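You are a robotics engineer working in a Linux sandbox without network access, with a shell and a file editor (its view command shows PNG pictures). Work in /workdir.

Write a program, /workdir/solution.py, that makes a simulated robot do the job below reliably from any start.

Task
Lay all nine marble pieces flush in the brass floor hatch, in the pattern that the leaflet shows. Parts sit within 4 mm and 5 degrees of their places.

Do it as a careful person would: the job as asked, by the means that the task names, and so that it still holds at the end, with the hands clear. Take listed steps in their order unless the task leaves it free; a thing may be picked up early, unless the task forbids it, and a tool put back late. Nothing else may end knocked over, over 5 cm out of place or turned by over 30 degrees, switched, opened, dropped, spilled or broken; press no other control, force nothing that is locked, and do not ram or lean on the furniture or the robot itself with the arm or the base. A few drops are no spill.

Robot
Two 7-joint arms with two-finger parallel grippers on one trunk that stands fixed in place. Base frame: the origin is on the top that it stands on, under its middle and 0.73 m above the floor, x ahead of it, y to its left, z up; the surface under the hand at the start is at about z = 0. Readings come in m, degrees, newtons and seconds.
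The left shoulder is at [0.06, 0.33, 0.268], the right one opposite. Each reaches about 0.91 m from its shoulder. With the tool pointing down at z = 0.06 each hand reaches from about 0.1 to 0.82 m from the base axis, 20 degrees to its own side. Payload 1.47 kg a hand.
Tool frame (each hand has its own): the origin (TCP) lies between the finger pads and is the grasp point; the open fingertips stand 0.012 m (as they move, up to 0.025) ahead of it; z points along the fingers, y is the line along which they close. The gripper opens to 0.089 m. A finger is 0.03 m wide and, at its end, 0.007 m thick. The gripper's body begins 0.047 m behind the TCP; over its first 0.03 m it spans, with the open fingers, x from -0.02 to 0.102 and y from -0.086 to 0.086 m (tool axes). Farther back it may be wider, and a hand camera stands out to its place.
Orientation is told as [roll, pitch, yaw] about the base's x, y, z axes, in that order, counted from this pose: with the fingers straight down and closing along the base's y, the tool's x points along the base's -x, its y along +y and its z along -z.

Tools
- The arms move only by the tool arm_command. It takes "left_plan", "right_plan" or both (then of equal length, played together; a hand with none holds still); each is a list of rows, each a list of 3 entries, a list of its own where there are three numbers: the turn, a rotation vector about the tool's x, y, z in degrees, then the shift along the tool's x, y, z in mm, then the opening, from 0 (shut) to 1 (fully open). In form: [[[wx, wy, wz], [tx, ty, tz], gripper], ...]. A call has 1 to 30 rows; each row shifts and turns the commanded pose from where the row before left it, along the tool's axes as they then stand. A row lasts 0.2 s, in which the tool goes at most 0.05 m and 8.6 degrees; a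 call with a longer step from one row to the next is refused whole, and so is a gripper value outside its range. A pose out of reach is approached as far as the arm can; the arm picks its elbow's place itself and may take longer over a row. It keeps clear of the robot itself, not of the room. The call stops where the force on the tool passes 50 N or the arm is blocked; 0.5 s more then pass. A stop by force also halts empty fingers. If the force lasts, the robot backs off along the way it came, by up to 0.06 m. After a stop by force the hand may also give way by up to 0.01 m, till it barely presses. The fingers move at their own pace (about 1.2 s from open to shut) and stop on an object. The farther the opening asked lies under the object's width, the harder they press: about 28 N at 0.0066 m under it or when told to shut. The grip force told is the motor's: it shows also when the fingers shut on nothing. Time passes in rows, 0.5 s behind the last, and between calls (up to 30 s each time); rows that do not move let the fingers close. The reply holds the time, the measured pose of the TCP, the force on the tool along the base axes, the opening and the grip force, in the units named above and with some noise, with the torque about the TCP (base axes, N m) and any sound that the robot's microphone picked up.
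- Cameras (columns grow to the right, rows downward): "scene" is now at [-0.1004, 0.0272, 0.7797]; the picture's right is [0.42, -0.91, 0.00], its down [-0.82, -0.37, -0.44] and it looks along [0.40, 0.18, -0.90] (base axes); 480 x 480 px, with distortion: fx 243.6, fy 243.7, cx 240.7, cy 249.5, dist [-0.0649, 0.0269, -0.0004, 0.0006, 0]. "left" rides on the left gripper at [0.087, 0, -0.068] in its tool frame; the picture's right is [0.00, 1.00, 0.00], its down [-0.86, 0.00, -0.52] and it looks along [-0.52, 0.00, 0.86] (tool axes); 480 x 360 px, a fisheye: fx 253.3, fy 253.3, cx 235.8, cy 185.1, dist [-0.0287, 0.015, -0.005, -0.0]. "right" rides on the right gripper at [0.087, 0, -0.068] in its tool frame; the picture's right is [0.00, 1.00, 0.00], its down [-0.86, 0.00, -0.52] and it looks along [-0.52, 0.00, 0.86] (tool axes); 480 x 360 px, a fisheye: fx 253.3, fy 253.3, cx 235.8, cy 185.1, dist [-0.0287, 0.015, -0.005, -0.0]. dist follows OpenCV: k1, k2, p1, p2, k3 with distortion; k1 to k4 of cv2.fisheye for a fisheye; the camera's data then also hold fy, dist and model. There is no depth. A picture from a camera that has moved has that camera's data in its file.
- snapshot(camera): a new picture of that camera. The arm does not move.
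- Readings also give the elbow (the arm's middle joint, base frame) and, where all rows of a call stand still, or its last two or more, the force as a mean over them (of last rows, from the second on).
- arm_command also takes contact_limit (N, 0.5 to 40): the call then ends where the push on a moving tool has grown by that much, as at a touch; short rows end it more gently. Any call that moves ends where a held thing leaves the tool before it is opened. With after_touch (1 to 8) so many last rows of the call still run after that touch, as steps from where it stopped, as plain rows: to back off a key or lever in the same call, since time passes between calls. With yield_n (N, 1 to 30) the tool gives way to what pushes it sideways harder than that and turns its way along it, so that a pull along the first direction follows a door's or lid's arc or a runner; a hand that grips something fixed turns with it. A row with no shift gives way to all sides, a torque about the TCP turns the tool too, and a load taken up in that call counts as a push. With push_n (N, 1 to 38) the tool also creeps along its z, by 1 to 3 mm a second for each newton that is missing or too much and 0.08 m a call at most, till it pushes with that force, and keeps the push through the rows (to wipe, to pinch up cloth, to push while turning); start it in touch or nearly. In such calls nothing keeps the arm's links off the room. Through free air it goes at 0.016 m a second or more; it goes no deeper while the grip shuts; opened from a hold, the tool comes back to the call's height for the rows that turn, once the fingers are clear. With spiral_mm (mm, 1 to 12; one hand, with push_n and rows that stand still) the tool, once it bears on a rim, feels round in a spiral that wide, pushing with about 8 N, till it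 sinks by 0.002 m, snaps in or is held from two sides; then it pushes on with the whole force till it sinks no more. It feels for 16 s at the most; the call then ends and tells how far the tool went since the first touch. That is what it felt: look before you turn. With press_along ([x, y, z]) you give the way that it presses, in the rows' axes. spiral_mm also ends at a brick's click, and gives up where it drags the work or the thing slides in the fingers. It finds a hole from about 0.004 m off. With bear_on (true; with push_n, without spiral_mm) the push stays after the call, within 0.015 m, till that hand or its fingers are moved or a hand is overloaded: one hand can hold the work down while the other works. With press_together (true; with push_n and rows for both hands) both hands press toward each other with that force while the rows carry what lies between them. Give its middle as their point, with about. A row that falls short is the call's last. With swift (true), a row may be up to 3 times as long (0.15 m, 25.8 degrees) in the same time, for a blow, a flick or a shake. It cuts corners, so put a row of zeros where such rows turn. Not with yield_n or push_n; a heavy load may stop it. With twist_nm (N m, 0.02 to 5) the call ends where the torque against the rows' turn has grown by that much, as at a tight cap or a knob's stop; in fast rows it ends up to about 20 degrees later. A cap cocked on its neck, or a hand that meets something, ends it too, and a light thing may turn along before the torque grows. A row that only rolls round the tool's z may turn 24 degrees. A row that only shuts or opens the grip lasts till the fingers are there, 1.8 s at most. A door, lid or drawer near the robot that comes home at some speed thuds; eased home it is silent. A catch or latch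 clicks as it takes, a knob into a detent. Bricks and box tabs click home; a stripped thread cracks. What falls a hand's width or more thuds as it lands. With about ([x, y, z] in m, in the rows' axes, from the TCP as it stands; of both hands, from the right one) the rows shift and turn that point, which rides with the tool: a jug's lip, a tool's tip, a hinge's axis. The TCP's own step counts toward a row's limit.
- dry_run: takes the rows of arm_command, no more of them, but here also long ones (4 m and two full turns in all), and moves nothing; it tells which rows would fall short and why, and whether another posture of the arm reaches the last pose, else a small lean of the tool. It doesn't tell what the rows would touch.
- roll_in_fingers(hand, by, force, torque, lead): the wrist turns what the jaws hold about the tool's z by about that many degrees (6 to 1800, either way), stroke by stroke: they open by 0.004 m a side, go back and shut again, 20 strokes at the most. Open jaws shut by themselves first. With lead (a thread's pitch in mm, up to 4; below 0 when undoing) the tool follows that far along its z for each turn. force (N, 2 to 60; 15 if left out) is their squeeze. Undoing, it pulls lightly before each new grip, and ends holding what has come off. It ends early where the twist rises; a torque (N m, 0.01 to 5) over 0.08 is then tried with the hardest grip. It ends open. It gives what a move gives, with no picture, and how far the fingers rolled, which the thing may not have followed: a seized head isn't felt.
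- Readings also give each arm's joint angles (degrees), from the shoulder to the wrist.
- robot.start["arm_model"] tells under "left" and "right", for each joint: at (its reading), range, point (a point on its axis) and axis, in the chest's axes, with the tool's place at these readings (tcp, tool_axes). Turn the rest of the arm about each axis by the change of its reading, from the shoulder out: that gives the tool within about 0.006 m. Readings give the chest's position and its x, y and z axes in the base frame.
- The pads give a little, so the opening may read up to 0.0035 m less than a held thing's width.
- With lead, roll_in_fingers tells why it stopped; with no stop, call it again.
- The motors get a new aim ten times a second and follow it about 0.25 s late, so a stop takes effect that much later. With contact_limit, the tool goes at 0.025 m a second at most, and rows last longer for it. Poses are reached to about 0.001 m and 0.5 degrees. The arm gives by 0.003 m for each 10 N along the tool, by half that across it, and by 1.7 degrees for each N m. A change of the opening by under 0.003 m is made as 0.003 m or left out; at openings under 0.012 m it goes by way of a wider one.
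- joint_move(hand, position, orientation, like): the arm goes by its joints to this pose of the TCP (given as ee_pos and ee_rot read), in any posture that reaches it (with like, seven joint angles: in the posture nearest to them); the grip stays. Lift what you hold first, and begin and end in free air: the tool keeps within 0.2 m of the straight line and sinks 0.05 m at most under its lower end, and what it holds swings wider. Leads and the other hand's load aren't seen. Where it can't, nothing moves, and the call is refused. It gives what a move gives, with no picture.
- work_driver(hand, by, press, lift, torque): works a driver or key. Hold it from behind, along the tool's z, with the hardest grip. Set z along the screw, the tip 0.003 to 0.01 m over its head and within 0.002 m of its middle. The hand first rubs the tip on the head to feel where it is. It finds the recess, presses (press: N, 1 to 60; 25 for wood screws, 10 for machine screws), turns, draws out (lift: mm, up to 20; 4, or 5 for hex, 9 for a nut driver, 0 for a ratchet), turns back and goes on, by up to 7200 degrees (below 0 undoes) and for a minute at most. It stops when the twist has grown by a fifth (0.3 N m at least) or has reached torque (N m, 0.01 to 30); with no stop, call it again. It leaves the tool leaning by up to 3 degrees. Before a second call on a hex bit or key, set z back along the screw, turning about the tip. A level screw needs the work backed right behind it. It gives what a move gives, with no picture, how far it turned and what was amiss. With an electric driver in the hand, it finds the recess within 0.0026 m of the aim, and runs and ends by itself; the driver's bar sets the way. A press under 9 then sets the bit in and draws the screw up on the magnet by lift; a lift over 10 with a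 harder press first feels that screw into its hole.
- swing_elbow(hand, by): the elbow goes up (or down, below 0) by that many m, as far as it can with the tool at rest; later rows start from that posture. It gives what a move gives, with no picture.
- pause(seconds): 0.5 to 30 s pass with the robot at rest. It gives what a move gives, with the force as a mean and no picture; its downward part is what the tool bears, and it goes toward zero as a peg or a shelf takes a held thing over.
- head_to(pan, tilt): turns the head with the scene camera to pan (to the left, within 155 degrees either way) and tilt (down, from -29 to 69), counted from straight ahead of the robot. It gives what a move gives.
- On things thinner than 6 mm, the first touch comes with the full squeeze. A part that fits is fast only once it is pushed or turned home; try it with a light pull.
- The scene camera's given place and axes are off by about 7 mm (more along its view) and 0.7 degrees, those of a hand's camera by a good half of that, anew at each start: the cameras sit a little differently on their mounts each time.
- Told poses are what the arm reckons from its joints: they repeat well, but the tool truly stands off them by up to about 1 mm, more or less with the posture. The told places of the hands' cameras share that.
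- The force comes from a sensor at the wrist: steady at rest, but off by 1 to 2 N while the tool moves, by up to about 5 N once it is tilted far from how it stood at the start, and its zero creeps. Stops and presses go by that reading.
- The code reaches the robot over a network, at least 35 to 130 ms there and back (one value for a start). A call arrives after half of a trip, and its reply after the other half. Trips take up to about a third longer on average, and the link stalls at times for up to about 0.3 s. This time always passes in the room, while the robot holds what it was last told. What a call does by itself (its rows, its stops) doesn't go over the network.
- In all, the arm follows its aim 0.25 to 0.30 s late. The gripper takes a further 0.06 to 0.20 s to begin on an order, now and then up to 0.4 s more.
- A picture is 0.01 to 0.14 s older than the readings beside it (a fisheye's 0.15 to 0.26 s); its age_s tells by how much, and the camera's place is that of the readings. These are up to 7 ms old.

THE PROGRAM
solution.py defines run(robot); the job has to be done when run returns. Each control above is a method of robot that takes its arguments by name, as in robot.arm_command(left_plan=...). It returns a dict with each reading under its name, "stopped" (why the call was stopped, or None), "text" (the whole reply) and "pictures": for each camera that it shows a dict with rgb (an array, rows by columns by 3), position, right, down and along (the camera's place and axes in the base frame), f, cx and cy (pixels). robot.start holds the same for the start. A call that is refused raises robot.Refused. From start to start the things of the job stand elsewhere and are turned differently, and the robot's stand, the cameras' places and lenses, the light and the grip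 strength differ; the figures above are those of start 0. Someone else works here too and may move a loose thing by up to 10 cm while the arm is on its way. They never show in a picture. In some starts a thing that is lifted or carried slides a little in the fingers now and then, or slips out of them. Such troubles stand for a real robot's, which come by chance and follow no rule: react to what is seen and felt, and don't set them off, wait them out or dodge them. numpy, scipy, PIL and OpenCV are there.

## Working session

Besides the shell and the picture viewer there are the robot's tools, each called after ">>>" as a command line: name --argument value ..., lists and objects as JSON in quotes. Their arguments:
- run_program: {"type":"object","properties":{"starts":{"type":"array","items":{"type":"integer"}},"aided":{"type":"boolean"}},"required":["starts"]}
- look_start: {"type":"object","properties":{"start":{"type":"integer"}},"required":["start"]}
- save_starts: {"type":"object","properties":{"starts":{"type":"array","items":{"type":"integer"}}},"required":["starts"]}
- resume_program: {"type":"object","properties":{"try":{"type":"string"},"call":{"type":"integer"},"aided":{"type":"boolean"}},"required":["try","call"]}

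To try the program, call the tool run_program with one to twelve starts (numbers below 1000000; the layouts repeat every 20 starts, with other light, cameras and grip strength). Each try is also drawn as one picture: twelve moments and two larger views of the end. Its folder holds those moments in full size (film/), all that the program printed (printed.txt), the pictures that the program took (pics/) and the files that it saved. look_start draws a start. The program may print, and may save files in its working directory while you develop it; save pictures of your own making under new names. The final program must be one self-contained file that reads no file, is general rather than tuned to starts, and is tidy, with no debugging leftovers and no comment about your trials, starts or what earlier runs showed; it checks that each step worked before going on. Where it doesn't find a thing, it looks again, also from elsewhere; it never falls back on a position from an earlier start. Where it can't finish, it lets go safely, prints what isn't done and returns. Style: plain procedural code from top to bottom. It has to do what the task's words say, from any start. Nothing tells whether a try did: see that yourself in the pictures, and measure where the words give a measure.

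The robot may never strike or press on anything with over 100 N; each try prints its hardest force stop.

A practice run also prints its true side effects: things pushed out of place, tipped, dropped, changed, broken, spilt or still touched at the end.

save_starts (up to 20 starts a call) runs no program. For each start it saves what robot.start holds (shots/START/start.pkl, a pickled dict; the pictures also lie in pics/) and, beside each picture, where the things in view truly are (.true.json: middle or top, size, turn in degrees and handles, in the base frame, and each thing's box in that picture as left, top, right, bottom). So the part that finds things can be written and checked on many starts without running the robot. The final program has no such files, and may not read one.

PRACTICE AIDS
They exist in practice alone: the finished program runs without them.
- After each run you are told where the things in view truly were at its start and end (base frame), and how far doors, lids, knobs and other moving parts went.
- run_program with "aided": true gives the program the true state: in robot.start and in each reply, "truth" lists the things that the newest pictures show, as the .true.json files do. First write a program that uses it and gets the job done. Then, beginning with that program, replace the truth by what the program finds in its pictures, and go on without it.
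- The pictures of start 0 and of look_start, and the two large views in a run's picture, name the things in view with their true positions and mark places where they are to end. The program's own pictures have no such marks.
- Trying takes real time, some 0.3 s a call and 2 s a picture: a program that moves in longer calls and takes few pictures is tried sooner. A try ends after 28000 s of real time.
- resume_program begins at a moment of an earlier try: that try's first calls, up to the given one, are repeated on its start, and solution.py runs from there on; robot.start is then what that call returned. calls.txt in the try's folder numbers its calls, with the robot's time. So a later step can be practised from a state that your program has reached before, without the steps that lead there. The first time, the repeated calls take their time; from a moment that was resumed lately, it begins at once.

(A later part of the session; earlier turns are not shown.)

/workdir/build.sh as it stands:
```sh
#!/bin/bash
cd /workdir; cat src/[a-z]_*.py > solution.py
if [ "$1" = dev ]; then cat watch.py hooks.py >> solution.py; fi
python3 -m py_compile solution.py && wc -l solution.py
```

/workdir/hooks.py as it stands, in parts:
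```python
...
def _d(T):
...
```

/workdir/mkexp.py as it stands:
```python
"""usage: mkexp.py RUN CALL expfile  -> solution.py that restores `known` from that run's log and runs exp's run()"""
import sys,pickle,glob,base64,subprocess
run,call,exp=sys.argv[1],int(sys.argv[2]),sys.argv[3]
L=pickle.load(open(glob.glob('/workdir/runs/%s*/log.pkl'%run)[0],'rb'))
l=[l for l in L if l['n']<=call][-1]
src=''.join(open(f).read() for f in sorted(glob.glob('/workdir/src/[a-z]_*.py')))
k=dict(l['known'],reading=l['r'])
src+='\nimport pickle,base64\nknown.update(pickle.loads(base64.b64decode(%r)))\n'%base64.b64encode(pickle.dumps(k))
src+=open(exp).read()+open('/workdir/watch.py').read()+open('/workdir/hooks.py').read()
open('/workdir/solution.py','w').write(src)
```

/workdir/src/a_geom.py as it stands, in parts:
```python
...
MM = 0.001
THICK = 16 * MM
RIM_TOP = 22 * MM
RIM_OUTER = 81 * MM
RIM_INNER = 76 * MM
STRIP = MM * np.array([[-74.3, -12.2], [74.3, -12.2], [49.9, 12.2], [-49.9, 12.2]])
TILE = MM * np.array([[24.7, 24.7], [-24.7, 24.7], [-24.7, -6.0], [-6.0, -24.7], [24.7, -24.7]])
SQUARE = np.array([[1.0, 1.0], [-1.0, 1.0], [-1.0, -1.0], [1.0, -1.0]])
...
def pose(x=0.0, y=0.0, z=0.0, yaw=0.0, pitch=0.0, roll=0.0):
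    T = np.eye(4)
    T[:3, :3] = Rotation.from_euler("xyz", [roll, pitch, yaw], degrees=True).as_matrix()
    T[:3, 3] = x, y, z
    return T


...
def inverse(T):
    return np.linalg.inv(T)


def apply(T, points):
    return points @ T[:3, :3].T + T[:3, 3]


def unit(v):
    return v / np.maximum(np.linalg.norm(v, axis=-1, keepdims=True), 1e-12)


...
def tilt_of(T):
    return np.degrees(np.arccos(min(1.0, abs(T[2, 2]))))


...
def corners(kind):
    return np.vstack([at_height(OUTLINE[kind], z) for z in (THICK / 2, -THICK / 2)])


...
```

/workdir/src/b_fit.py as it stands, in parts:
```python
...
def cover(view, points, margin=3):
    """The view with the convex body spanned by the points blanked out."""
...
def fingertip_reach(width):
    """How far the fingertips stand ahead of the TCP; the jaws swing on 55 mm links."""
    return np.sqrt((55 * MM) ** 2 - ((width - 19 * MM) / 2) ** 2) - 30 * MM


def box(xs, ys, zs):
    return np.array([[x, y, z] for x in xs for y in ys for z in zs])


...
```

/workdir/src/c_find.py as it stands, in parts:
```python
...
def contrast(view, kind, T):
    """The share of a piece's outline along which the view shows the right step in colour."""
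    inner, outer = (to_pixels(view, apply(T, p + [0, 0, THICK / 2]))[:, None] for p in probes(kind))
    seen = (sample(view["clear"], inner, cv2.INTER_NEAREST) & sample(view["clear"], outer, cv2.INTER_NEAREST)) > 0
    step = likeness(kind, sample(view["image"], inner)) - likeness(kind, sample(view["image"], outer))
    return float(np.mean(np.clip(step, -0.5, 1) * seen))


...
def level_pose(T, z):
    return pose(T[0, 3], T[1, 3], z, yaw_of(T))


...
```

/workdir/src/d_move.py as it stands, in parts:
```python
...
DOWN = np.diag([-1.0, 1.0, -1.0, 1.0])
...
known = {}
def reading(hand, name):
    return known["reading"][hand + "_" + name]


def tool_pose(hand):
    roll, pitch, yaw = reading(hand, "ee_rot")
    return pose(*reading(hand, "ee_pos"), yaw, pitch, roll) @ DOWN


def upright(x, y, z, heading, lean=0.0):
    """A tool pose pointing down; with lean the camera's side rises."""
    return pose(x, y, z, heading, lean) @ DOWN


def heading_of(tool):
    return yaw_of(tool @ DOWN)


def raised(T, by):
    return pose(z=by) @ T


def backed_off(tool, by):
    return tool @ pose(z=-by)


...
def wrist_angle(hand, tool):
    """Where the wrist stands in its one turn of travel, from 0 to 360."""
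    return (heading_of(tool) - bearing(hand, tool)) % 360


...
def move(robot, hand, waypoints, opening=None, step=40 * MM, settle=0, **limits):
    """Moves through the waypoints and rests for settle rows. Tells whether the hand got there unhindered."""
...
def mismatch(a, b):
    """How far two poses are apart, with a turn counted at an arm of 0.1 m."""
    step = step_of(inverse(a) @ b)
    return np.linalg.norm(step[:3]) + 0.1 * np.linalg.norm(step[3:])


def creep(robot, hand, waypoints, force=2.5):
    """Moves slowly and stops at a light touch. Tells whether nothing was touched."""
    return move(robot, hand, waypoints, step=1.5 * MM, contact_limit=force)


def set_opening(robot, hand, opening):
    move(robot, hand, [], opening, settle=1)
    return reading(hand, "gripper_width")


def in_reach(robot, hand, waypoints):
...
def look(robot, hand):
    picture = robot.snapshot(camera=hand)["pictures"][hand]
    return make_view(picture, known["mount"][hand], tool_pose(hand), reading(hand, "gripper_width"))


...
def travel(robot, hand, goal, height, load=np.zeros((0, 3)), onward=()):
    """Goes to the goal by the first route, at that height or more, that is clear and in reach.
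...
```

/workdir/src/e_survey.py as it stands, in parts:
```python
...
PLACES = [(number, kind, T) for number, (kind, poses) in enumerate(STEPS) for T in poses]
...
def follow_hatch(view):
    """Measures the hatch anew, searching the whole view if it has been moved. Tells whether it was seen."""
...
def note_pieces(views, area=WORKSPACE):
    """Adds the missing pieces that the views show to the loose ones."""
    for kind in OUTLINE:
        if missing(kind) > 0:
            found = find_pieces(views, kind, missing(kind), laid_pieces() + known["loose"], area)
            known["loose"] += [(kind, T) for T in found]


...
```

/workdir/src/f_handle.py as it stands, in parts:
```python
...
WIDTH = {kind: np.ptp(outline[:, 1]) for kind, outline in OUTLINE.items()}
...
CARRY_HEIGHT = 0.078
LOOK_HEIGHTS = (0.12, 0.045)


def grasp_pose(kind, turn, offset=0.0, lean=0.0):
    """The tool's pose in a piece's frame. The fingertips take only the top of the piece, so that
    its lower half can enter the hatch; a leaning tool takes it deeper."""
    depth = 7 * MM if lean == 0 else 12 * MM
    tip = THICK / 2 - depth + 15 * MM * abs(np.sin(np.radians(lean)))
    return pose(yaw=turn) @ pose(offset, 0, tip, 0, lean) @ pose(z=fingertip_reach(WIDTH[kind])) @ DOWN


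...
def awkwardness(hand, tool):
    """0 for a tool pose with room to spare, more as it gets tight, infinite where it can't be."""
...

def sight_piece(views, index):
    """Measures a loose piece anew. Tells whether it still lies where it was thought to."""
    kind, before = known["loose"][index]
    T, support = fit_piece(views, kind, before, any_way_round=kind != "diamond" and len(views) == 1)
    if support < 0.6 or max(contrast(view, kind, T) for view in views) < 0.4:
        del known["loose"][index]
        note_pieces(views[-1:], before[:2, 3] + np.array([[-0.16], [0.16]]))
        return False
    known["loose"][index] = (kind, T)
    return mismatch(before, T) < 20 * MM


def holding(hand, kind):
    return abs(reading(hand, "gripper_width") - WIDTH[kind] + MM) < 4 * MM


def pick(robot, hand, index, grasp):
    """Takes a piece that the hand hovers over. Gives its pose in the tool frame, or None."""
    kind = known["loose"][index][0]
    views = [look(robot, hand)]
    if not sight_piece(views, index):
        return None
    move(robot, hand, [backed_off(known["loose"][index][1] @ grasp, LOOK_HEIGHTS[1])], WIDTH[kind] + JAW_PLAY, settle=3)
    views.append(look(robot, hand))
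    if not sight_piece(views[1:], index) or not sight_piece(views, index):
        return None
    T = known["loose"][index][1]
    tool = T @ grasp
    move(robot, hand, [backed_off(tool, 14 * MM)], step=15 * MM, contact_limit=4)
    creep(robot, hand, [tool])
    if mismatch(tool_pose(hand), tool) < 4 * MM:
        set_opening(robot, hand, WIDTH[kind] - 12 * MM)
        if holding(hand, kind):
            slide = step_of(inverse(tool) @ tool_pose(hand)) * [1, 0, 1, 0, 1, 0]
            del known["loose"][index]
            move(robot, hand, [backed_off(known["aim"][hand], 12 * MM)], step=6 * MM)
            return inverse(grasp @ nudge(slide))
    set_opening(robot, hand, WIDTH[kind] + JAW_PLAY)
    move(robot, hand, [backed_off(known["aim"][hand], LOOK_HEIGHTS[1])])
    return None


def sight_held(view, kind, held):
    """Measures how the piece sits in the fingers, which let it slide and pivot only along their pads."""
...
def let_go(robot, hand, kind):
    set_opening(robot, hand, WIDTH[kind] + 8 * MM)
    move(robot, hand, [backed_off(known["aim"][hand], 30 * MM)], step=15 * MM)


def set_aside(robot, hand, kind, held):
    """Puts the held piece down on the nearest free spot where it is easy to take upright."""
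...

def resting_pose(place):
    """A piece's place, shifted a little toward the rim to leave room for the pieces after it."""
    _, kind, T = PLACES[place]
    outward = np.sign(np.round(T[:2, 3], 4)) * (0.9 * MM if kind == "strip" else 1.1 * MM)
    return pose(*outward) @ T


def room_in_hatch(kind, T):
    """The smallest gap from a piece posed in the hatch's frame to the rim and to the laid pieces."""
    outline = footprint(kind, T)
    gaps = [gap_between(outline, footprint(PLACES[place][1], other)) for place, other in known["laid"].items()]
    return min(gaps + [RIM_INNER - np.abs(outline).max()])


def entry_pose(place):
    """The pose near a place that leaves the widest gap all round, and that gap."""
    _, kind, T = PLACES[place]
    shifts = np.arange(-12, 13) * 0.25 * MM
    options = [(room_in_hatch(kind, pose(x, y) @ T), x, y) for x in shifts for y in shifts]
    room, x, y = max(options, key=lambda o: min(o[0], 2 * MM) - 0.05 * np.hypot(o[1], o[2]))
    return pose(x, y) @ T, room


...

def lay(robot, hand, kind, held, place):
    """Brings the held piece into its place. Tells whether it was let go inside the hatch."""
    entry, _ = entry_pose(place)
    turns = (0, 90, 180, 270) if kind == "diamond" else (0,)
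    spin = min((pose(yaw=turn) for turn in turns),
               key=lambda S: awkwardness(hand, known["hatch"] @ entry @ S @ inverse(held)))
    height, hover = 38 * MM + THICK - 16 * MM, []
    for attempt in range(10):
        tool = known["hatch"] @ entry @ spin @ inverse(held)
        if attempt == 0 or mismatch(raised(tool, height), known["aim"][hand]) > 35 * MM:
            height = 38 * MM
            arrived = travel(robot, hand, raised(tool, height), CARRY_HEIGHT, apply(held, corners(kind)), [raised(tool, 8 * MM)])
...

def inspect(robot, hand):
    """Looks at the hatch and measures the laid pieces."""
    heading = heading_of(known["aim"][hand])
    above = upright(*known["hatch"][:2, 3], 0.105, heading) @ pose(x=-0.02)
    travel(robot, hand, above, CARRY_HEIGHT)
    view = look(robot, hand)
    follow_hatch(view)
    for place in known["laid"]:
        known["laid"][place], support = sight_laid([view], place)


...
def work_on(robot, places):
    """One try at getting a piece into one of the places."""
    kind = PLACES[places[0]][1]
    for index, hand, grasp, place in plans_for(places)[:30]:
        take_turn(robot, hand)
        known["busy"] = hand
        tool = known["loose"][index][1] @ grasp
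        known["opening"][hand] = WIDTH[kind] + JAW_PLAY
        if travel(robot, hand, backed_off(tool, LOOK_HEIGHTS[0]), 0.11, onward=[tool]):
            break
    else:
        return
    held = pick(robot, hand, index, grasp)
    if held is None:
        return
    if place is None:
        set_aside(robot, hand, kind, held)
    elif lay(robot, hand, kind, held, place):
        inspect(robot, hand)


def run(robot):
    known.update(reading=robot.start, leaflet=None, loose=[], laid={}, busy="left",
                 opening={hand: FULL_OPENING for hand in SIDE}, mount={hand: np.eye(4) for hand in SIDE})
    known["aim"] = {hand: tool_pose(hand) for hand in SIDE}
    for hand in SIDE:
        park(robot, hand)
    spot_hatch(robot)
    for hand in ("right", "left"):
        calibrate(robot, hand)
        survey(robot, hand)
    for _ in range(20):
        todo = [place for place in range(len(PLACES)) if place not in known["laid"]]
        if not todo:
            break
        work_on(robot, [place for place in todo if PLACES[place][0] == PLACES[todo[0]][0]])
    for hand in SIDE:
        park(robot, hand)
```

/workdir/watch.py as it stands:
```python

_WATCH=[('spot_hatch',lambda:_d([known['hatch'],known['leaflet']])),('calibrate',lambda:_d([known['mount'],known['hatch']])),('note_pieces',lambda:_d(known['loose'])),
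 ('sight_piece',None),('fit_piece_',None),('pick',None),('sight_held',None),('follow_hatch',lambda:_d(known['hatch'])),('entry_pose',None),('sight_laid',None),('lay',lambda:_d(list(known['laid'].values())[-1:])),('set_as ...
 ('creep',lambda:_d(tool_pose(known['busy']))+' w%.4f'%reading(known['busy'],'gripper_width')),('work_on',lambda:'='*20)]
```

```bash
cd /workdir && grep -v '^ *$' runs/008_start16/printed.txt | cut -c1-220
```

```text
wall depth 1 cmd -62.5 [-62.6  -0.7   1.6] [0.3 0.  0. ]
wall depth 1 cmd -63.0 [-62.6  -0.7   1.6] [0.3 0.1 0. ]
wall depth 1 cmd -63.5 [-63.6  -1.2   1.8] [1.  0.  0.4]
wall depth 1 cmd -64.0 [-63.6  -1.1   1.8] [ 1.1 -0.2  0.7]
wall depth 1 cmd -64.5 [-64.   -0.8   1.4] [ 2.6 -0.9  1.4]
wall depth 2.5 cmd -62.5 [-62.6  -0.2   3.5] [-0.1  0.1  0.3]
wall depth 2.5 cmd -63.0 [-62.6  -0.3   3.5] [-0.1  0.   0.2]
wall depth 2.5 cmd -63.5 [-62.7  -0.5   3.4] [2.2 0.5 0.7]
wall depth 4 cmd -62.5 [-62.9  -1.    4.9] [ 0.5 -0.1  0. ]
wall depth 4 cmd -63.0 [-62.9  -1.    4.9] [0.3 0.1 0.2]
wall depth 4 cmd -63.5 [-63.   -0.6   4.8] [ 2.4 -0.8  0.2]
wall depth 7.5 cmd -62.5 [-62.7  -0.6   8.1] [0.7 0.1 0.9]
wall depth 7.5 cmd -63.0 [-62.7  -0.6   8.1] [0.8 0.1 0.9]
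wall depth 7.5 cmd -63.5 [-62.8  -0.6   8. ] [2.8 0.4 0. ]
end depth 2.5 cmd 1.0 [-40.5   0.3   3.5] [-0.5 -1.3  0.5]
end depth 2.5 cmd 1.5 [-40.5   0.3   3.5] [-0.3 -1.6  0.4]
end depth 2.5 cmd 2.0 [-40.2   0.3   3.5] [-1.4 -3.6  0.9]
end depth 2.5 cmd -1.0 [-39.9  -1.4   3.6] [0.2 0.3 0. ]
end depth 2.5 cmd -1.5 [-39.9  -1.3   3.6] [0.3 0.3 0.1]
end depth 2.5 cmd -2.0 [-39.8  -1.6   2.6] [-0.1  1.9 -0.5]
end depth 2.5 cmd -2.5 [-39.7  -1.7   2.9] [-0.4  3.3  0.9]
end depth 7.5 cmd 1.0 [-39.8   0.3   8. ] [ 0.3 -1.4  0.4]
end depth 7.5 cmd 1.5 [-40.    0.3   7.9] [ 0.2 -3.   0.4]
end depth 7.5 cmd -1.0 [-39.6  -1.6   8.4] [-0.4 -0.2  0. ]
end depth 7.5 cmd -1.5 [-39.7  -1.5   8.4] [-0.2 -0.2 -0.1]
end depth 7.5 cmd -2.0 [-39.9  -1.6   8. ] [-0.1  1.6 -0.5]
end depth 7.5 cmd -2.5 [-39.9  -1.5   8.4] [-0.1  3.   0.2]
end depth 14 cmd 1.0 [-39.8   0.2  14.8] [-0.4 -2.1  0.2]
end depth 14 cmd -1.0 [-40.4  -1.6  14.2] [ 0.1 -0.4 -0.1]
end depth 14 cmd -1.5 [-40.5  -1.5  14.2] [ 0.2 -0.3 -0.1]
end depth 14 cmd -2.0 [-40.3  -1.7  14.6] [ 0.4  2.3 -0.7]
   #54 TRUTH [('hatch', (0.347, 0.068, 0.011), 173.0, 0), ('strip', (0.231, 0.28, 0.016), -90.0, 0), ('white', (0.247, -0.106, 0.016), 6.0, 0), ('strip', (0.307, 0.073, 0.015), -97.0, 0), ('black', (0.324, -0.224, 0.016)
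END calls 54 real 104 laid {}
```

```bash
cd /workdir && cat > e3.py <<'E'
def run(robot):
    h='left'; H=known['hatch']; held=inverse(grasp_pose('strip',0))
    # hatch wall seen from close by, and the held strip seen by the other hand's camera
    move(robot,h,[upright(0.3,0.1,0.2,-90)],settle=1)
    move(robot,h,[upright(0.3,0.1,0.2,-90)],settle=1)
    take=upright(0.32,-0.3,0.3,-90)
    move(robot,'right',[take])
    for lean in (0,):
        pass
    P=(tool_pose(h)@held)[:3,3]
    for dx,dist in ((0.0,0.17),(0.0,0.15)):
        # camera level, looking along +y at the strip's end
        T=upright(0,0,0,-90)@pose(pitch=-59)
        cam=T@pose(0.087,0,-0.068)
        if (T[:3,:3]@[-0.52,0,0.86])[1]<0.9: T=upright(0,0,0,90)@pose(pitch=-59)
        print(T[:3,:3]@[-0.52,0,0.86])
        T[:3,3]=P+[dx,-dist,0]-T[:3,:3]@[0.087,0,-0.068]
        print(_d(T),T[:3,3])
        if in_reach(robot,'right',[T]): move(robot,'right',[T],settle=2); look(robot,'right')
E
python3 - <<'E'
from dev import *
for hd in (-90,90):
  for p in (-59,59):
    T=upright(0,0,0,hd)@pose(pitch=p); print(hd,p,np.round(T[:3,:3]@[-0.52,0,0.86],2),np.round(T[:3,2],2),np.round(T[:3,:3]@[0.087,0,-0.068],3))
E
```

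```text
-90 -59 [ 0. -1.  0.] [ 0.   -0.86 -0.52] [-0.     0.103 -0.04 ]
-90 59 [-0.    0.47 -0.89] [-0.    0.86 -0.52] [ 0.    -0.013  0.11 ]
90 -59 [0. 1. 0.] [ 0.    0.86 -0.52] [-0.    -0.103 -0.04 ]
90 59 [-0.   -0.47 -0.89] [-0.   -0.86 -0.52] [0.    0.013 0.11 ]
```

```bash
cd /workdir && cat > e4.py <<'E'
def run(robot):
    h='left'; base=known['aim'][h]
    def rep(tag):
        T=tool_pose(h); print(tag,'at',_d(T),'miss',np.round((T-known['aim'][h])[:3,3]*1000,1),'F',reading(h,'wrist_force'),'M',reading(h,'wrist_torque'))
    move(robot,h,[],settle=3); F0=np.array(reading(h,'wrist_force')); M0=np.array(reading(h,'wrist_torque')); rep('top')
    for i in range(14):
        F=np.array(reading(h,'wrist_force'))-F0
        z=tool_pose(h)[2,3]
        if z<0.0485: break
        aim=pose(*(F[:2]*0.2*MM))@known['aim'][h]; aim[2,3]=max(0.0475,z-3*MM-0.2*MM*i)
        move(robot,h,[aim],step=1.5*MM,settle=3); rep(i)
    look(robot,h)
    set_opening(robot,h,26.5*MM); rep('open')
    look(robot,h)
    set_opening(robot,h,32*MM); move(robot,h,[raised(known['aim'][h],0.03)])
    known['laid'][3]=PLACES[3][2]
    inspect(robot,h)
E
python3 mkexp.py 006 190 e4.py
```

```text
(no output)
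```

>>> resume_program --try "006_start16" --call 190 --aided true

```text
start 16: the program ran to its end; ended at 253 s after 15 calls; force stops 0; side effects: none; picture: runs/009_start16/film.png
truly, at the start (base frame, m): floor hatch middle [0.347, 0.068, 0.011], turned 173.0 degrees; amber border strip middle [0.231, 0.28, 0.016], turned -90.0 degrees; white marble tile middle [0.247, -0.106, 0.016], turned 6.0 degrees; amber border strip middle [0.287, 0.28, 0.016], turned 90.0 degrees; black marble tile middle [0.324, -0.224, 0.016], turned 48.0 degrees; amber border strip middle [0.343, 0.28, 0.016], turned -90.0 degrees; white marble tile middle [0.373, -0.118, 0.016], turned 56.0 degrees; amber border strip middle [0.399, 0.28, 0.016], turned -90.0 degrees; black marble tile middle [0.232, -0.254, 0.016], turned -8.0 degrees; amber diamond middle [0.313, -0.159, 0.016], turned -84.0 degrees; leaflet middle [0.585, 0.011, 0.133], turned -90.0 degrees; blue parts board middle [0.313, -0.159, 0.004], turned -84.0 degrees; blue parts board middle [0.315, 0.28, 0.004], turned -90.0 degrees
truly, at the end (base frame, m): floor hatch middle [0.347, 0.068, 0.011], turned 173.0 degrees; amber border strip middle [0.339, 0.006, 0.014], turned -7.0 degrees; white marble tile middle [0.247, -0.106, 0.016], turned 6.0 degrees; amber border strip middle [0.285, 0.076, 0.014], turned -97.0 degrees; black marble tile middle [0.324, -0.224, 0.016], turned 48.0 degrees; amber border strip middle [0.409, 0.059, 0.014], turned 83.0 degrees; white marble tile middle [0.373, -0.118, 0.016], turned 56.0 degrees; amber border strip middle [0.356, 0.129, 0.014], turned 173.0 degrees; black marble tile middle [0.232, -0.254, 0.016], turned -8.0 degrees; amber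 diamond middle [0.313, -0.159, 0.016], turned -84.0 degrees; blue parts board middle [0.315, 0.28, 0.004], turned -90.0 degrees; blue parts board middle [0.313, -0.159, 0.004], turned -84.0 degrees; leaflet middle [0.585, 0.011, 0.133], turned -90.0 degrees
```

```bash
cd /workdir && grep -v '^ *$' runs/009_start16/printed.txt | cut -c1-220
```

```text
top at [338.6 3.2 58.6|y172.8 r-0.1 p-0.2] miss [-0.3 -0.6 -0.3] F [0.3, 0.5, -1.0] M [-0.07, 0.03, 0.01]
0 at [338.7 2.5 55.4|y172.8 r-0.1 p-0.2] miss [-0.2 -1.3 -0.2] F [0.5, 0.5, -1.2] M [-0.08, 0.05, 0.01]
1 at [339.7 3.3 54.6|y172.8 r-0.2 p-0.2] miss [ 0.7 -0.5  2.4] F [-0.4, 3.4, 5.0] M [-0.01, 0.2, -0.07]
2 at [339.8 3.6 54.3|y172.8 r-0.1 p-0.1] miss [ 1.  -0.8  3.1] F [-0.6, 4.2, 6.9] M [-0.07, -0.15, 0.08]
3 at [339.8 4.0 53.0|y172.8 r-0.1 p-0.1] miss [ 1.1 -1.1  2.3] F [0.3, 3.1, 5.5] M [-0.02, 0.09, -0.04]
4 at [339.9 4.5 52.5|y172.7 r0.0 p0.1] miss [ 1.2 -1.1  3.3] F [-0.9, 3.8, 8.5] M [-0.04, -0.03, -0.03]
5 at [338.7 5.7 48.3|y172.8 r-0.1 p-0.2] miss [ 0.3 -0.6 -0.2] F [0.3, 0.5, -1.3] M [-0.08, 0.03, 0.01]
   #8 TRUTH [('hatch', (0.347, 0.068, 0.011), 173.0, 0), ('strip', (0.339, 0.006, 0.023), -7.0, 0), ('white', (0.247, -0.106, 0.016), 6.0, 0), ('strip', (0.285, 0.076, 0.014), -97.0, 0), ('black', (0.324, -0.224, 0.016),
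open at [338.7 5.6 48.4|y172.8 r-0.1 p-0.1] miss [ 0.3 -0.7 -0.1] F [0.3, 0.7, 0.0] M [-0.1, 0.03, 0.01]
   #10 TRUTH [('strip', (0.339, 0.006, 0.014), -7.0, 0)]
#15 follow_hatch (view15) -> True [345.6 67.3 21.9|y-7.2 r0.0 p0.0]
#15 sight_laid ((view15), 1) -> ([-62.4 -0.0 -8.0|y-89.8 r-0.0 p0.0], 0.6604) 
#15 sight_laid ((view15), 0) -> ([62.3 -1.1 -8.0|y89.8 r0.0 p0.0], 0.9179) 
#15 sight_laid ((view15), 2) -> ([0.1 61.9 -8.0|y-179.5 r0.0 p-0.0], 0.8517) 
#15 sight_laid ((view15), 3) -> ([-1.1 -61.8 -8.0|y-0.1 r0.0 p0.0], 0.9139) 
END calls 15 real 25 laid {1:[0.0 0.1 -0.0|y0.2 r-0.0 p0.0], 0:[-1.1 0.2 -0.0|y-0.2 r0.0 p0.0], 2:[-0.1 0.6 -0.0|y0.5 r0.0 p-0.0], 3:[-1.1 0.7 -0.0|y-0.1 r0.0 p0.0]}
```

```bash
cd /workdir && cat > e5.py <<'E'
def run(robot):
    h='left'; H=known['hatch']
    def rep(tag):
        T=tool_pose(h); print(tag,'at',_d(inverse(H)@T),'tip',round((T[2,3]-fingertip_reach(reading(h,'gripper_width')))*1000,1),'w',reading(h,'gripper_width'),'F',reading(h,'wrist_force'),'M',reading(h,'wrist_torque'))
    def tip(x,y,z,yaw=-90): return H@pose(x*MM,y*MM,z*MM+fingertip_reach(0),yaw)@DOWN
    def seen():
        inspect(robot,h)
    move(robot,h,[tip(-61,0,12)],0.0,settle=5); rep('above')
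    creep(robot,h,[tip(-61,0,-4)],10); rep('touch')
    move(robot,h,[tip(-61,0,-1.5)],settle=3); rep('press')
    move(robot,h,[tip(-51,0,-1.5)],step=2*MM,settle=3); rep('drag')
    move(robot,h,[tip(-41,0,-1.5,-85)],step=2*MM,settle=3); rep('drag')
    move(robot,h,[tip(-41,0,12,-85)],settle=1)
    look(robot,h)
    move(robot,h,[tip(-41,0,-1,-90)],step=2*MM,settle=3); rep('press')
    move(robot,h,[tip(-64,0,-1,-90)],step=2*MM,settle=3); rep('drag')
    move(robot,h,[tip(-64,0,12,-90)],settle=1)
    seen()
E
python3 mkexp.py 006 73 e5.py
```

```text
(no output)
```

>>> resume_program --try "006_start16" --call 73 --aided true

```text
start 16: the program ran to its end; ended at 112 s after 13 calls; force stops 0; side effects: none; picture: runs/010_start16/film.png
truly, at the start (base frame, m): floor hatch middle [0.347, 0.068, 0.011], turned 173.0 degrees; amber border strip middle [0.231, 0.28, 0.016], turned -90.0 degrees; white marble tile middle [0.247, -0.106, 0.016], turned 6.0 degrees; amber border strip middle [0.287, 0.28, 0.016], turned 90.0 degrees; black marble tile middle [0.324, -0.224, 0.016], turned 48.0 degrees; amber border strip middle [0.343, 0.28, 0.016], turned -90.0 degrees; white marble tile middle [0.373, -0.118, 0.016], turned 56.0 degrees; amber border strip middle [0.399, 0.28, 0.016], turned -90.0 degrees; black marble tile middle [0.232, -0.254, 0.016], turned -8.0 degrees; amber diamond middle [0.313, -0.159, 0.016], turned -84.0 degrees; leaflet middle [0.585, 0.011, 0.133], turned -90.0 degrees; blue parts board middle [0.313, -0.159, 0.004], turned -84.0 degrees; blue parts board middle [0.315, 0.28, 0.004], turned -90.0 degrees
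truly, at the end (base frame, m): floor hatch middle [0.347, 0.068, 0.011], turned 173.0 degrees; amber border strip middle [0.231, 0.28, 0.016], turned -90.0 degrees; white marble tile middle [0.247, -0.106, 0.016], turned 6.0 degrees; amber border strip middle [0.288, 0.075, 0.014], turned -95.0 degrees; black marble tile middle [0.324, -0.224, 0.016], turned 48.0 degrees; amber border strip middle [0.343, 0.28, 0.016], turned -90.0 degrees; white marble tile middle [0.373, -0.118, 0.016], turned 56.0 degrees; amber border strip middle [0.399, 0.28, 0.016], turned -90.0 degrees; black marble tile middle [0.232, -0.254, 0.016], turned -8.0 degrees; amber diamond middle [0.313, -0.159, 0.016], turned -84.0 degrees; blue parts board middle [0.313, -0.159, 0.004], turned -84.0 degrees; leaflet middle [0.585, 0.011, 0.133], turned -90.0 degrees; blue parts board middle [0.315, 0.28, 0.004], turned -90.0 degrees
```

```bash
cd /workdir && grep -v '^ *$' runs/010_start16/printed.txt | cut -c1-420
```

```text
above at [-60.3 0.0 35.5|y-90.4 r-0.2 p0.1] tip 33.1 w 0.0 F [0.5, 0.6, 0.0] M [-0.09, 0.06, 0.01]
   #2 arm_command left [0.2862, 0.0752, 0.0464] w 0.0 F [0.6, 0.5, 0.5] stopped in row 9 (left hand): the force on the tool changed by as much as was asked; the commanded pose now li []
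#2 creep (left, ([286.3 75.6 42.0|y-97.2 r0.0 p0.0]), 10) -> False [286.2 75.2 46.4|y-97.6 r-0.2 p0.1] w0.0000
touch at [-61.1 -0.4 24.6|y-90.4 r-0.2 p0.1] tip 22.2 w 0.0 F [0.6, 0.5, 0.5] M [-0.07, 0.04, 0.0]
press at [-60.3 -1.0 24.6|y-90.3 r-0.3 p0.1] tip 22.2 w 0.0 F [-2.3, 3.5, 10.4] M [-0.02, 0.08, -0.02]
drag at [-50.0 -1.8 24.3|y-90.4 r-0.4 p0.1] tip 21.9 w 0.0 F [-4.3, 2.3, 12.0] M [-0.03, 0.09, -0.03]
drag at [-41.0 -2.2 24.5|y-85.4 r-0.1 p0.0] tip 22.1 w 0.0 F [-5.8, 3.8, 14.9] M [-0.04, 0.15, -0.1]
   #7 TRUTH [('hatch', (0.347, 0.068, 0.011), 173.0, 0), ('strip', (0.231, 0.28, 0.016), -90.0, 0), ('white', (0.247, -0.106, 0.016), 6.0, 0), ('strip', (0.303, 0.072, 0.014), -97.0, 0), ('black', (0.324, -0.224, 0.016), 48.0, 0), ('strip', (0.343, 0.28, 0.016), -90.0, 0), ('white', (0.373, -0.118, 0.016), 56.0, 0), ('strip', (0.399, 0.28, 0.016), -90.0, 0), ('black', (0.232, -0.254, 0.016), -8.0, 0), ('diamond', (0.
press at [-39.7 -1.2 24.6|y-89.9 r-0.1 p0.1] tip 22.2 w 0.0 F [-1.5, 2.7, 9.1] M [-0.04, 0.13, -0.04]
drag at [-61.6 -1.7 24.5|y-89.9 r0.2 p0.0] tip 22.1 w 0.0 F [2.2, -1.0, 4.3] M [-0.08, 0.01, 0.02]
   #13 TRUTH [('strip', (0.288, 0.075, 0.014), -95.0, 0)]
#13 follow_hatch (view13) -> True [347.0 67.7 22.1|y-7.2 r0.0 p0.0]
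#13 sight_laid ((view13), 1) -> ([-63.7 0.4 -8.0|y-89.8 r-0.0 p0.0], 0.5787) 
END calls 13 real 31 laid {1:[-0.4 -1.2 0.0|y0.2 r-0.0 p0.0]}
```

```bash
cd /workdir && python3 - <<'E'
import re
p='src/f_handle.py'; s=open(p).read()
a=s.index('def sight_piece'); b=s.index('def holding')
s=s[:a]+'''def sight_piece(views, index):
    """Measures a loose piece anew. Tells whether it still lies where it was thought to."""
    kind, before = known["loose"][index]
    T, support = fit_piece(views[-1:], kind, before, any_way_round=len(views) == 1)
    if support < 0.6 or contrast(views[-1], kind, T) < 0.3:
        del known["loose"][index]
        note_pieces(views[-1:], before[:2, 3] + np.array([[-0.16], [0.16]]))
        return False
    known["loose"][index] = (kind, fit_piece(views, kind, T)[0] if len(views) > 1 else T)
    return mismatch(before, known["loose"][index][1]) < 25 * MM


'''+s[b:]
a=s.index('def pick'); b=s.index('    T = known["loose"][index][1]\n    tool = T @ grasp')
s=s[:a]+'''def viewpoint(hand, tool, number):
    """The poses to look from on the way to a grasp: from either side of the piece, then from close by."""
    distance, swing = ((0.11, 30), (0.07, -30), (0.04, 0))[number]
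    wrist = wrist_angle(hand, tool)
    return backed_off(tool, distance) @ pose(yaw=wrist - np.clip(wrist + swing, 0, 360))


def pick(robot, hand, index, grasp):
    """Takes a piece that the hand hovers over. Gives its pose in the tool frame, or None."""
    kind, views = known["loose"][index][0], []
    for number in range(3):
        if number > 0:
            move(robot, hand, [viewpoint(hand, known["loose"][index][1] @ grasp, number)], settle=1)
        views.append(look(robot, hand))
        if not sight_piece(views, index):
            return None
'''+s[b:]
s=s.replace('LOOK_HEIGHTS = (0.12, 0.045)\n','').replace('backed_off(known["aim"][hand], LOOK_HEIGHTS[1])','backed_off(known["aim"][hand], 45 * MM)')
s=s.replace('backed_off(tool, LOOK_HEIGHTS[0]), 0.11','viewpoint(hand, tool, 0), 0.11')
s=s.replace('''    set_opening(robot, hand, WIDTH[kind] + 8 * MM)
    move(robot, hand, [backed_off(known["aim"][hand], 30 * MM)], step=15 * MM)''','''    """Opens just so far that the piece slides down between the pads, and withdraws."""
    set_opening(robot, hand, WIDTH[kind] + 2.5 * MM)
    set_opening(robot, hand, WIDTH[kind] + 8 * MM)
    move(robot, hand, [backed_off(known["aim"][hand], 20 * MM)], step=10 * MM)''')
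a=s.index('def resting_pose'); b=s.index('def room_in_hatch')
s=s[:a]+s[b:]
s=s.replace('RIM_INNER - np.abs(outline).max()','WALL - np.abs(outline).max()')
s=s.replace('''    shifts = np.arange(-12, 13) * 0.25 * MM
    options = [(room_in_hatch(kind, pose(x, y) @ T), x, y) for x in shifts for y in shifts]
    room, x, y = max(options, key=lambda o: min(o[0], 2 * MM) - 0.05 * np.hypot(o[1], o[2]))''','''    shifts = np.arange(-8, 9) * 0.25 * MM
    options = [(room_in_hatch(kind, pose(x, y) @ T), x, y) for x in shifts for y in shifts]
    room, x, y = max(options, key=lambda o: min(o[0], 0.3 * MM) - 0.4 * np.hypot(o[1], o[2]))''')
a=s.index('def lay'); b=s.index('def inspect')
s=s[:a]+'''def wrench(hand):
    return np.concatenate([reading(hand, "wrist_force"), reading(hand, "wrist_torque")])


def seat(robot, hand, kind, goal):
    """Lowers the held piece to the goal, giving way to what pushes it sideways. Tells whether it got there."""
    move(robot, hand, [], settle=3)
    free = wrench(hand)
    aim = pose(*(known["aim"][hand] - tool_pose(hand))[:2, 3]) @ goal
    for push in range(14):
        felt, height = wrench(hand) - free, tool_pose(hand)[2, 3]
        if not holding(hand, kind) or np.linalg.norm(felt[3:5]) > 0.45:
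            return False
        if height < goal[2, 3] + MM and np.linalg.norm(felt[:2]) < 2:
            break
        aim = pose(*(felt[:2] * 0.2 * MM)) @ aim @ pose(yaw=-2 * felt[5])
        aim[2, 3] = max(goal[2, 3] - MM * (felt[2] > 3), height - 2.5 * MM - 0.2 * MM * push)
        move(robot, hand, [aim], step=1.5 * MM, settle=3)
    return tool_pose(hand)[2, 3] < goal[2, 3] + 3 * MM


def press_home(robot, hand):
    """Presses on the piece under the hand with shut fingers. Tells whether its top is level with the rim."""
    set_opening(robot, hand, 0.0)
    x, y = known["aim"][hand][:2, 3]
    flush = upright(x, y, RIM_TOP + fingertip_reach(0.0), heading_of(known["aim"][hand]))
    move(robot, hand, [raised(flush, 12 * MM)])
    creep(robot, hand, [raised(flush, -3 * MM)], force=12)
    proud = tool_pose(hand)[2, 3] - flush[2, 3]
    move(robot, hand, [raised(flush, 30 * MM)])
    return abs(proud) < 1.8 * MM


def align(robot, hand, kind, held, target):
    """Brings the held piece to hover over the target, a pose in the hatch's frame.

    Gives the piece's pose in the tool frame, or None where it can't be laid as it is held.
    """
    for attempt in range(6):
        tool = known["hatch"] @ target @ inverse(held)
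        hover = raised(tool, THICK + 4 * MM)
        if tilt_of(tool) > 8 or not holding(hand, kind):
            return None
        if attempt > 0 and mismatch(hover, known["aim"][hand]) < 2.5 * MM:
            return held
        if attempt == 0 or mismatch(hover, known["aim"][hand]) > 40 * MM:
            if not travel(robot, hand, raised(hover, 16 * MM), CARRY_HEIGHT, apply(held, corners(kind)), [tool]):
                return None
        else:
            move(robot, hand, [raised(hover, 4 * MM), hover], step=10 * MM, settle=1)
        view = look(robot, hand)
        held = sight_held(view, kind, held) if holding(hand, kind) else None
        if held is None or not follow_hatch(cover(view, apply(view["tool"] @ held, corners(kind)))):
            return None
    return None


def lay(robot, hand, kind, held, place):
    """Brings the held piece into its place and lets go of it there, or else somewhere safe."""
    entry, _ = entry_pose(place)
    turns = (0, 90, 180, 270) if kind == "diamond" else (0,)
    spin = min((pose(yaw=turn) for turn in turns),
               key=lambda S: awkwardness(hand, known["hatch"] @ entry @ S @ inverse(held)))
    inward = pose(*(-1.5 * MM * unit(entry[:2, 3]))) @ entry
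    for target in (entry, inward, entry @ pose(x=1.5 * MM), entry @ pose(x=-1.5 * MM)):
        seen = align(robot, hand, kind, held, target @ spin)
        if seen is None:
            break
        held = seen
        tips = box([-15 * MM, 15 * MM], [0.0], [fingertip_reach(WIDTH[kind])])
        gripped = THICK / 2 - apply(inverse(held), tips)[:, 2].min()
        if gripped > THICK - 4 * MM:
            break
        if seat(robot, hand, kind, raised(known["hatch"] @ target @ spin @ inverse(held), gripped + 1.2 * MM)):
            inside = level_pose(inverse(known["hatch"]) @ tool_pose(hand) @ held @ inverse(spin), -THICK / 2)
            let_go(robot, hand, kind)
            if press_home(robot, hand):
                known["laid"][place] = inside
            return
        move(robot, hand, [raised(known["aim"][hand], 12 * MM)], step=6 * MM)
    if holding(hand, kind):
        move(robot, hand, [raised(known["aim"][hand], max(0.0, CARRY_HEIGHT - known["aim"][hand][2, 3]))])
        set_aside(robot, hand, kind, held)


'''+s[b:]
s=s.replace('''    elif lay(robot, hand, kind, held, place):
        inspect(robot, hand)''','''    else:
        lay(robot, hand, kind, held, place)
        if place in known["laid"]:
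            inspect(robot, hand)''')
s=s.replace('for _ in range(20):','for _ in range(13):')
s=s.replace('''    above = upright(*known["hatch"][:2, 3], 0.105, heading) @ pose(x=-0.02)
''','''    above = upright(*known["hatch"][:2, 3], 0.105, heading) @ pose(x=-0.02)
    known["opening"][hand] = 60 * MM
''')
open(p,'w').write(s)
p='src/a_geom.py'; s=open(p).read()
s=s.replace('RIM_INNER = 76 * MM\n','RIM_INNER = 76 * MM\nWALL = 75.3 * MM\n')
open(p,'w').write(s)
E
cat > watch.py <<'E'

_WATCH=[('spot_hatch',lambda:_d([known['hatch'],known['leaflet']])),('calibrate',lambda:_d([known['mount'],known['hatch'],known['leaflet']])),('note_pieces',lambda:_d(known['loose'])),
 ('sight_piece',lambda:_d(_PF[0])),('pick',None),('sight_held',None),('follow_hatch',lambda:_d(known['hatch'])),('entry_pose',None),('sight_laid',None),('lay',lambda:_d(list(known['laid'].values())[-1:])),('set_aside',lambda:_d(known['loose'][-1:])),
 ('seat',lambda:_d(tool_pose(known['busy']))),('press_home',None),('snug',None),('survey',None),('inspect',None),
 ('creep',lambda:_d(tool_pose(known['busy']))+' w%.4f'%reading(known['busy'],'gripper_width')),('work_on',lambda:'='*20)]
_PF=[None]; _fp=fit_piece
def fit_piece(*a,**k):
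    _PF[0]=_fp(*a,**k); return _PF[0]
_wr=wrench
def wrench(h):
    w=_wr(h); print('      w',_d(inverse(known['hatch'])@tool_pose(h)),np.round(w,2).tolist()); return w
E
./build.sh dev
```

```text
1173 solution.py
```

>>> run_program --starts '[16,2,3]' --aided true

```text
start 16: the program ran to its end; ended at 347 s after 278 calls; force stops 0; side effects: none; picture: runs/011_start16/film.png
truly, at the start (base frame, m): floor hatch middle [0.347, 0.068, 0.011], turned 173.0 degrees; amber border strip middle [0.231, 0.28, 0.016], turned -90.0 degrees; white marble tile middle [0.247, -0.106, 0.016], turned 6.0 degrees; amber border strip middle [0.287, 0.28, 0.016], turned 90.0 degrees; black marble tile middle [0.324, -0.224, 0.016], turned 48.0 degrees; amber border strip middle [0.343, 0.28, 0.016], turned -90.0 degrees; white marble tile middle [0.373, -0.118, 0.016], turned 56.0 degrees; amber border strip middle [0.399, 0.28, 0.016], turned -90.0 degrees; black marble tile middle [0.232, -0.254, 0.016], turned -8.0 degrees; amber diamond middle [0.313, -0.159, 0.016], turned -84.0 degrees; leaflet middle [0.585, 0.011, 0.133], turned -90.0 degrees; blue parts board middle [0.313, -0.159, 0.004], turned -84.0 degrees; blue parts board middle [0.315, 0.28, 0.004], turned -90.0 degrees
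truly, at the end (base frame, m): floor hatch middle [0.347, 0.068, 0.011], turned 173.0 degrees; amber border strip middle [0.282, 0.22, 0.016], turned 172.0 degrees; white marble tile middle [0.247, -0.106, 0.016], turned 6.0 degrees; amber border strip middle [0.289, 0.074, 0.014], turned -97.0 degrees; black marble tile middle [0.324, -0.224, 0.016], turned 48.0 degrees; amber border strip middle [0.409, 0.059, 0.014], turned 83.0 degrees; white marble tile middle [0.373, -0.118, 0.016], turned 56.0 degrees; amber border strip middle [0.355, 0.13, 0.023], turned 172.0 degrees; black marble tile middle [0.232, -0.254, 0.016], turned -8.0 degrees; amber diamond middle [0.313, -0.159, 0.016], turned -84.0 degrees; yellow napkin middle [0.287, 0.692, 0.023], its own corners [[0.274, 0.702, 0.007], [0.323, 0.627, 0.005], [0.292, 0.656, 0.046], [0.3, 0.744, 0.005]], 15% lying open; white linen tub middle [0.3, 0.695, 0.015], turned -90.0 degrees

start 2: the program ran to its end; ended at 513 s after 620 calls; force stops 0; side effects: none; picture: runs/011_start2/film.png
truly, at the start (base frame, m): floor hatch middle [0.333, 0.165, 0.011], turned -99.0 degrees; amber border strip middle [0.231, 0.38, 0.016], turned -90.0 degrees; white marble tile middle [0.271, 0.025, 0.016], turned 104.0 degrees; amber border strip middle [0.286, 0.411, 0.016], turned 91.0 degrees; black marble tile middle [0.283, -0.135, 0.016], turned 161.0 degrees; amber border strip middle [0.343, 0.38, 0.016], turned -90.0 degrees; white marble tile middle [0.381, -0.012, 0.016], turned 150.0 degrees; amber border strip middle [0.399, 0.38, 0.016], turned -90.0 degrees; black marble tile middle [0.125, -0.147, 0.008], turned -74.0 degrees; amber diamond middle [0.305, -0.055, 0.016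], turned -90.0 degrees; leaflet middle [0.573, 0.221, 0.133], turned -84.0 degrees; blue parts board middle [0.315, 0.38, 0.004], turned -90.0 degrees; blue parts board middle [0.305, -0.055, 0.004], turned -90.0 degrees
truly, at the end (base frame, m): floor hatch middle [0.333, 0.165, 0.011], turned -99.0 degrees; amber border strip middle [0.395, 0.156, 0.014], turned 81.0 degrees; white marble tile middle [0.312, 0.193, 0.014], turned 81.0 degrees; amber border strip middle [0.271, 0.176, 0.014], turned -99.0 degrees; black marble tile middle [0.306, 0.143, 0.022], turned 172.0 degrees; amber border strip middle [0.344, 0.227, 0.014], turned 171.0 degrees; white marble tile middle [0.354, 0.138, 0.014], turned -98.0 degrees; amber border strip middle [0.323, 0.103, 0.014], turned -9.0 degrees; black marble tile middle [0.125, -0.147, 0.008], turned -74.0 degrees; amber diamond middle [0.305, -0.055, 0.016], turned -90.0 degrees; yellow napkin middle [0.287, 0.792, 0.023], its own corners [[0.274, 0.802, 0.007], [0.323, 0.727, 0.005], [0.292, 0.756, 0.046], [0.3, 0.844, 0.005]], 15% lying open; blue parts board middle [0.315, 0.38, 0.004], turned -90.0 degrees; white linen tub middle [0.3, 0.795, 0.015], turned -90.0 degrees

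start 3: the program ran to its end; ended at 492 s after 408 calls; force stops 2, the hardest at 58 N; side effects: none; picture: runs/011_start3/film.png
truly, at the start (base frame, m): floor hatch middle [0.339, 0.179, 0.011], turned -86.0 degrees; amber border strip middle [0.224, 0.418, 0.016], turned -76.0 degrees; white marble tile middle [0.283, 0.041, 0.016], turned -142.0 degrees; amber border strip middle [0.287, 0.38, 0.016], turned 90.0 degrees; black marble tile middle [0.346, -0.155, 0.016], turned 17.0 degrees; amber border strip middle [0.343, 0.38, 0.016], turned -90.0 degrees; white marble tile middle [0.414, -0.005, 0.014], turned 93.0 degrees; amber border strip middle [0.399, 0.38, 0.016], turned -90.0 degrees; black marble tile middle [0.134, -0.136, 0.008], turned 49.0 degrees; amber diamond middle [0.305, -0.055, 0.016], turned -90.0 degrees; leaflet middle [0.579, 0.173, 0.133], turned -85.0 degrees; blue parts board middle [0.305, -0.055, 0.004], turned -90.0 degrees; blue parts board middle [0.315, 0.38, 0.004], turned -90.0 degrees
truly, at the end (base frame, m): floor hatch middle [0.34, 0.179, 0.011], turned -86.0 degrees; amber border strip middle [0.403, 0.183, 0.014], turned 94.0 degrees; white marble tile middle [0.283, 0.041, 0.016], turned -142.0 degrees; amber border strip middle [0.277, 0.173, 0.014], turned -85.0 degrees; black marble tile middle [0.346, -0.155, 0.016], turned 17.0 degrees; amber border strip middle [0.335, 0.244, 0.02], turned -176.0 degrees; white marble tile middle [0.414, -0.005, 0.014], turned 93.0 degrees; amber border strip middle [0.269, 0.314, 0.016], turned -177.0 degrees; black marble tile middle [0.134, -0.136, 0.008], turned 49.0 degrees; amber diamond middle [0.305, -0.055, 0.016], turned -90.0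 degrees; yellow napkin middle [0.287, 0.792, 0.023], its own corners [[0.274, 0.802, 0.007], [0.323, 0.727, 0.005], [0.292, 0.756, 0.046], [0.3, 0.844, 0.005]], 15% lying open; blue parts board middle [0.315, 0.38, 0.004], turned -90.0 degrees; white linen tub middle [0.3, 0.795, 0.015], turned -90.0 degrees
```

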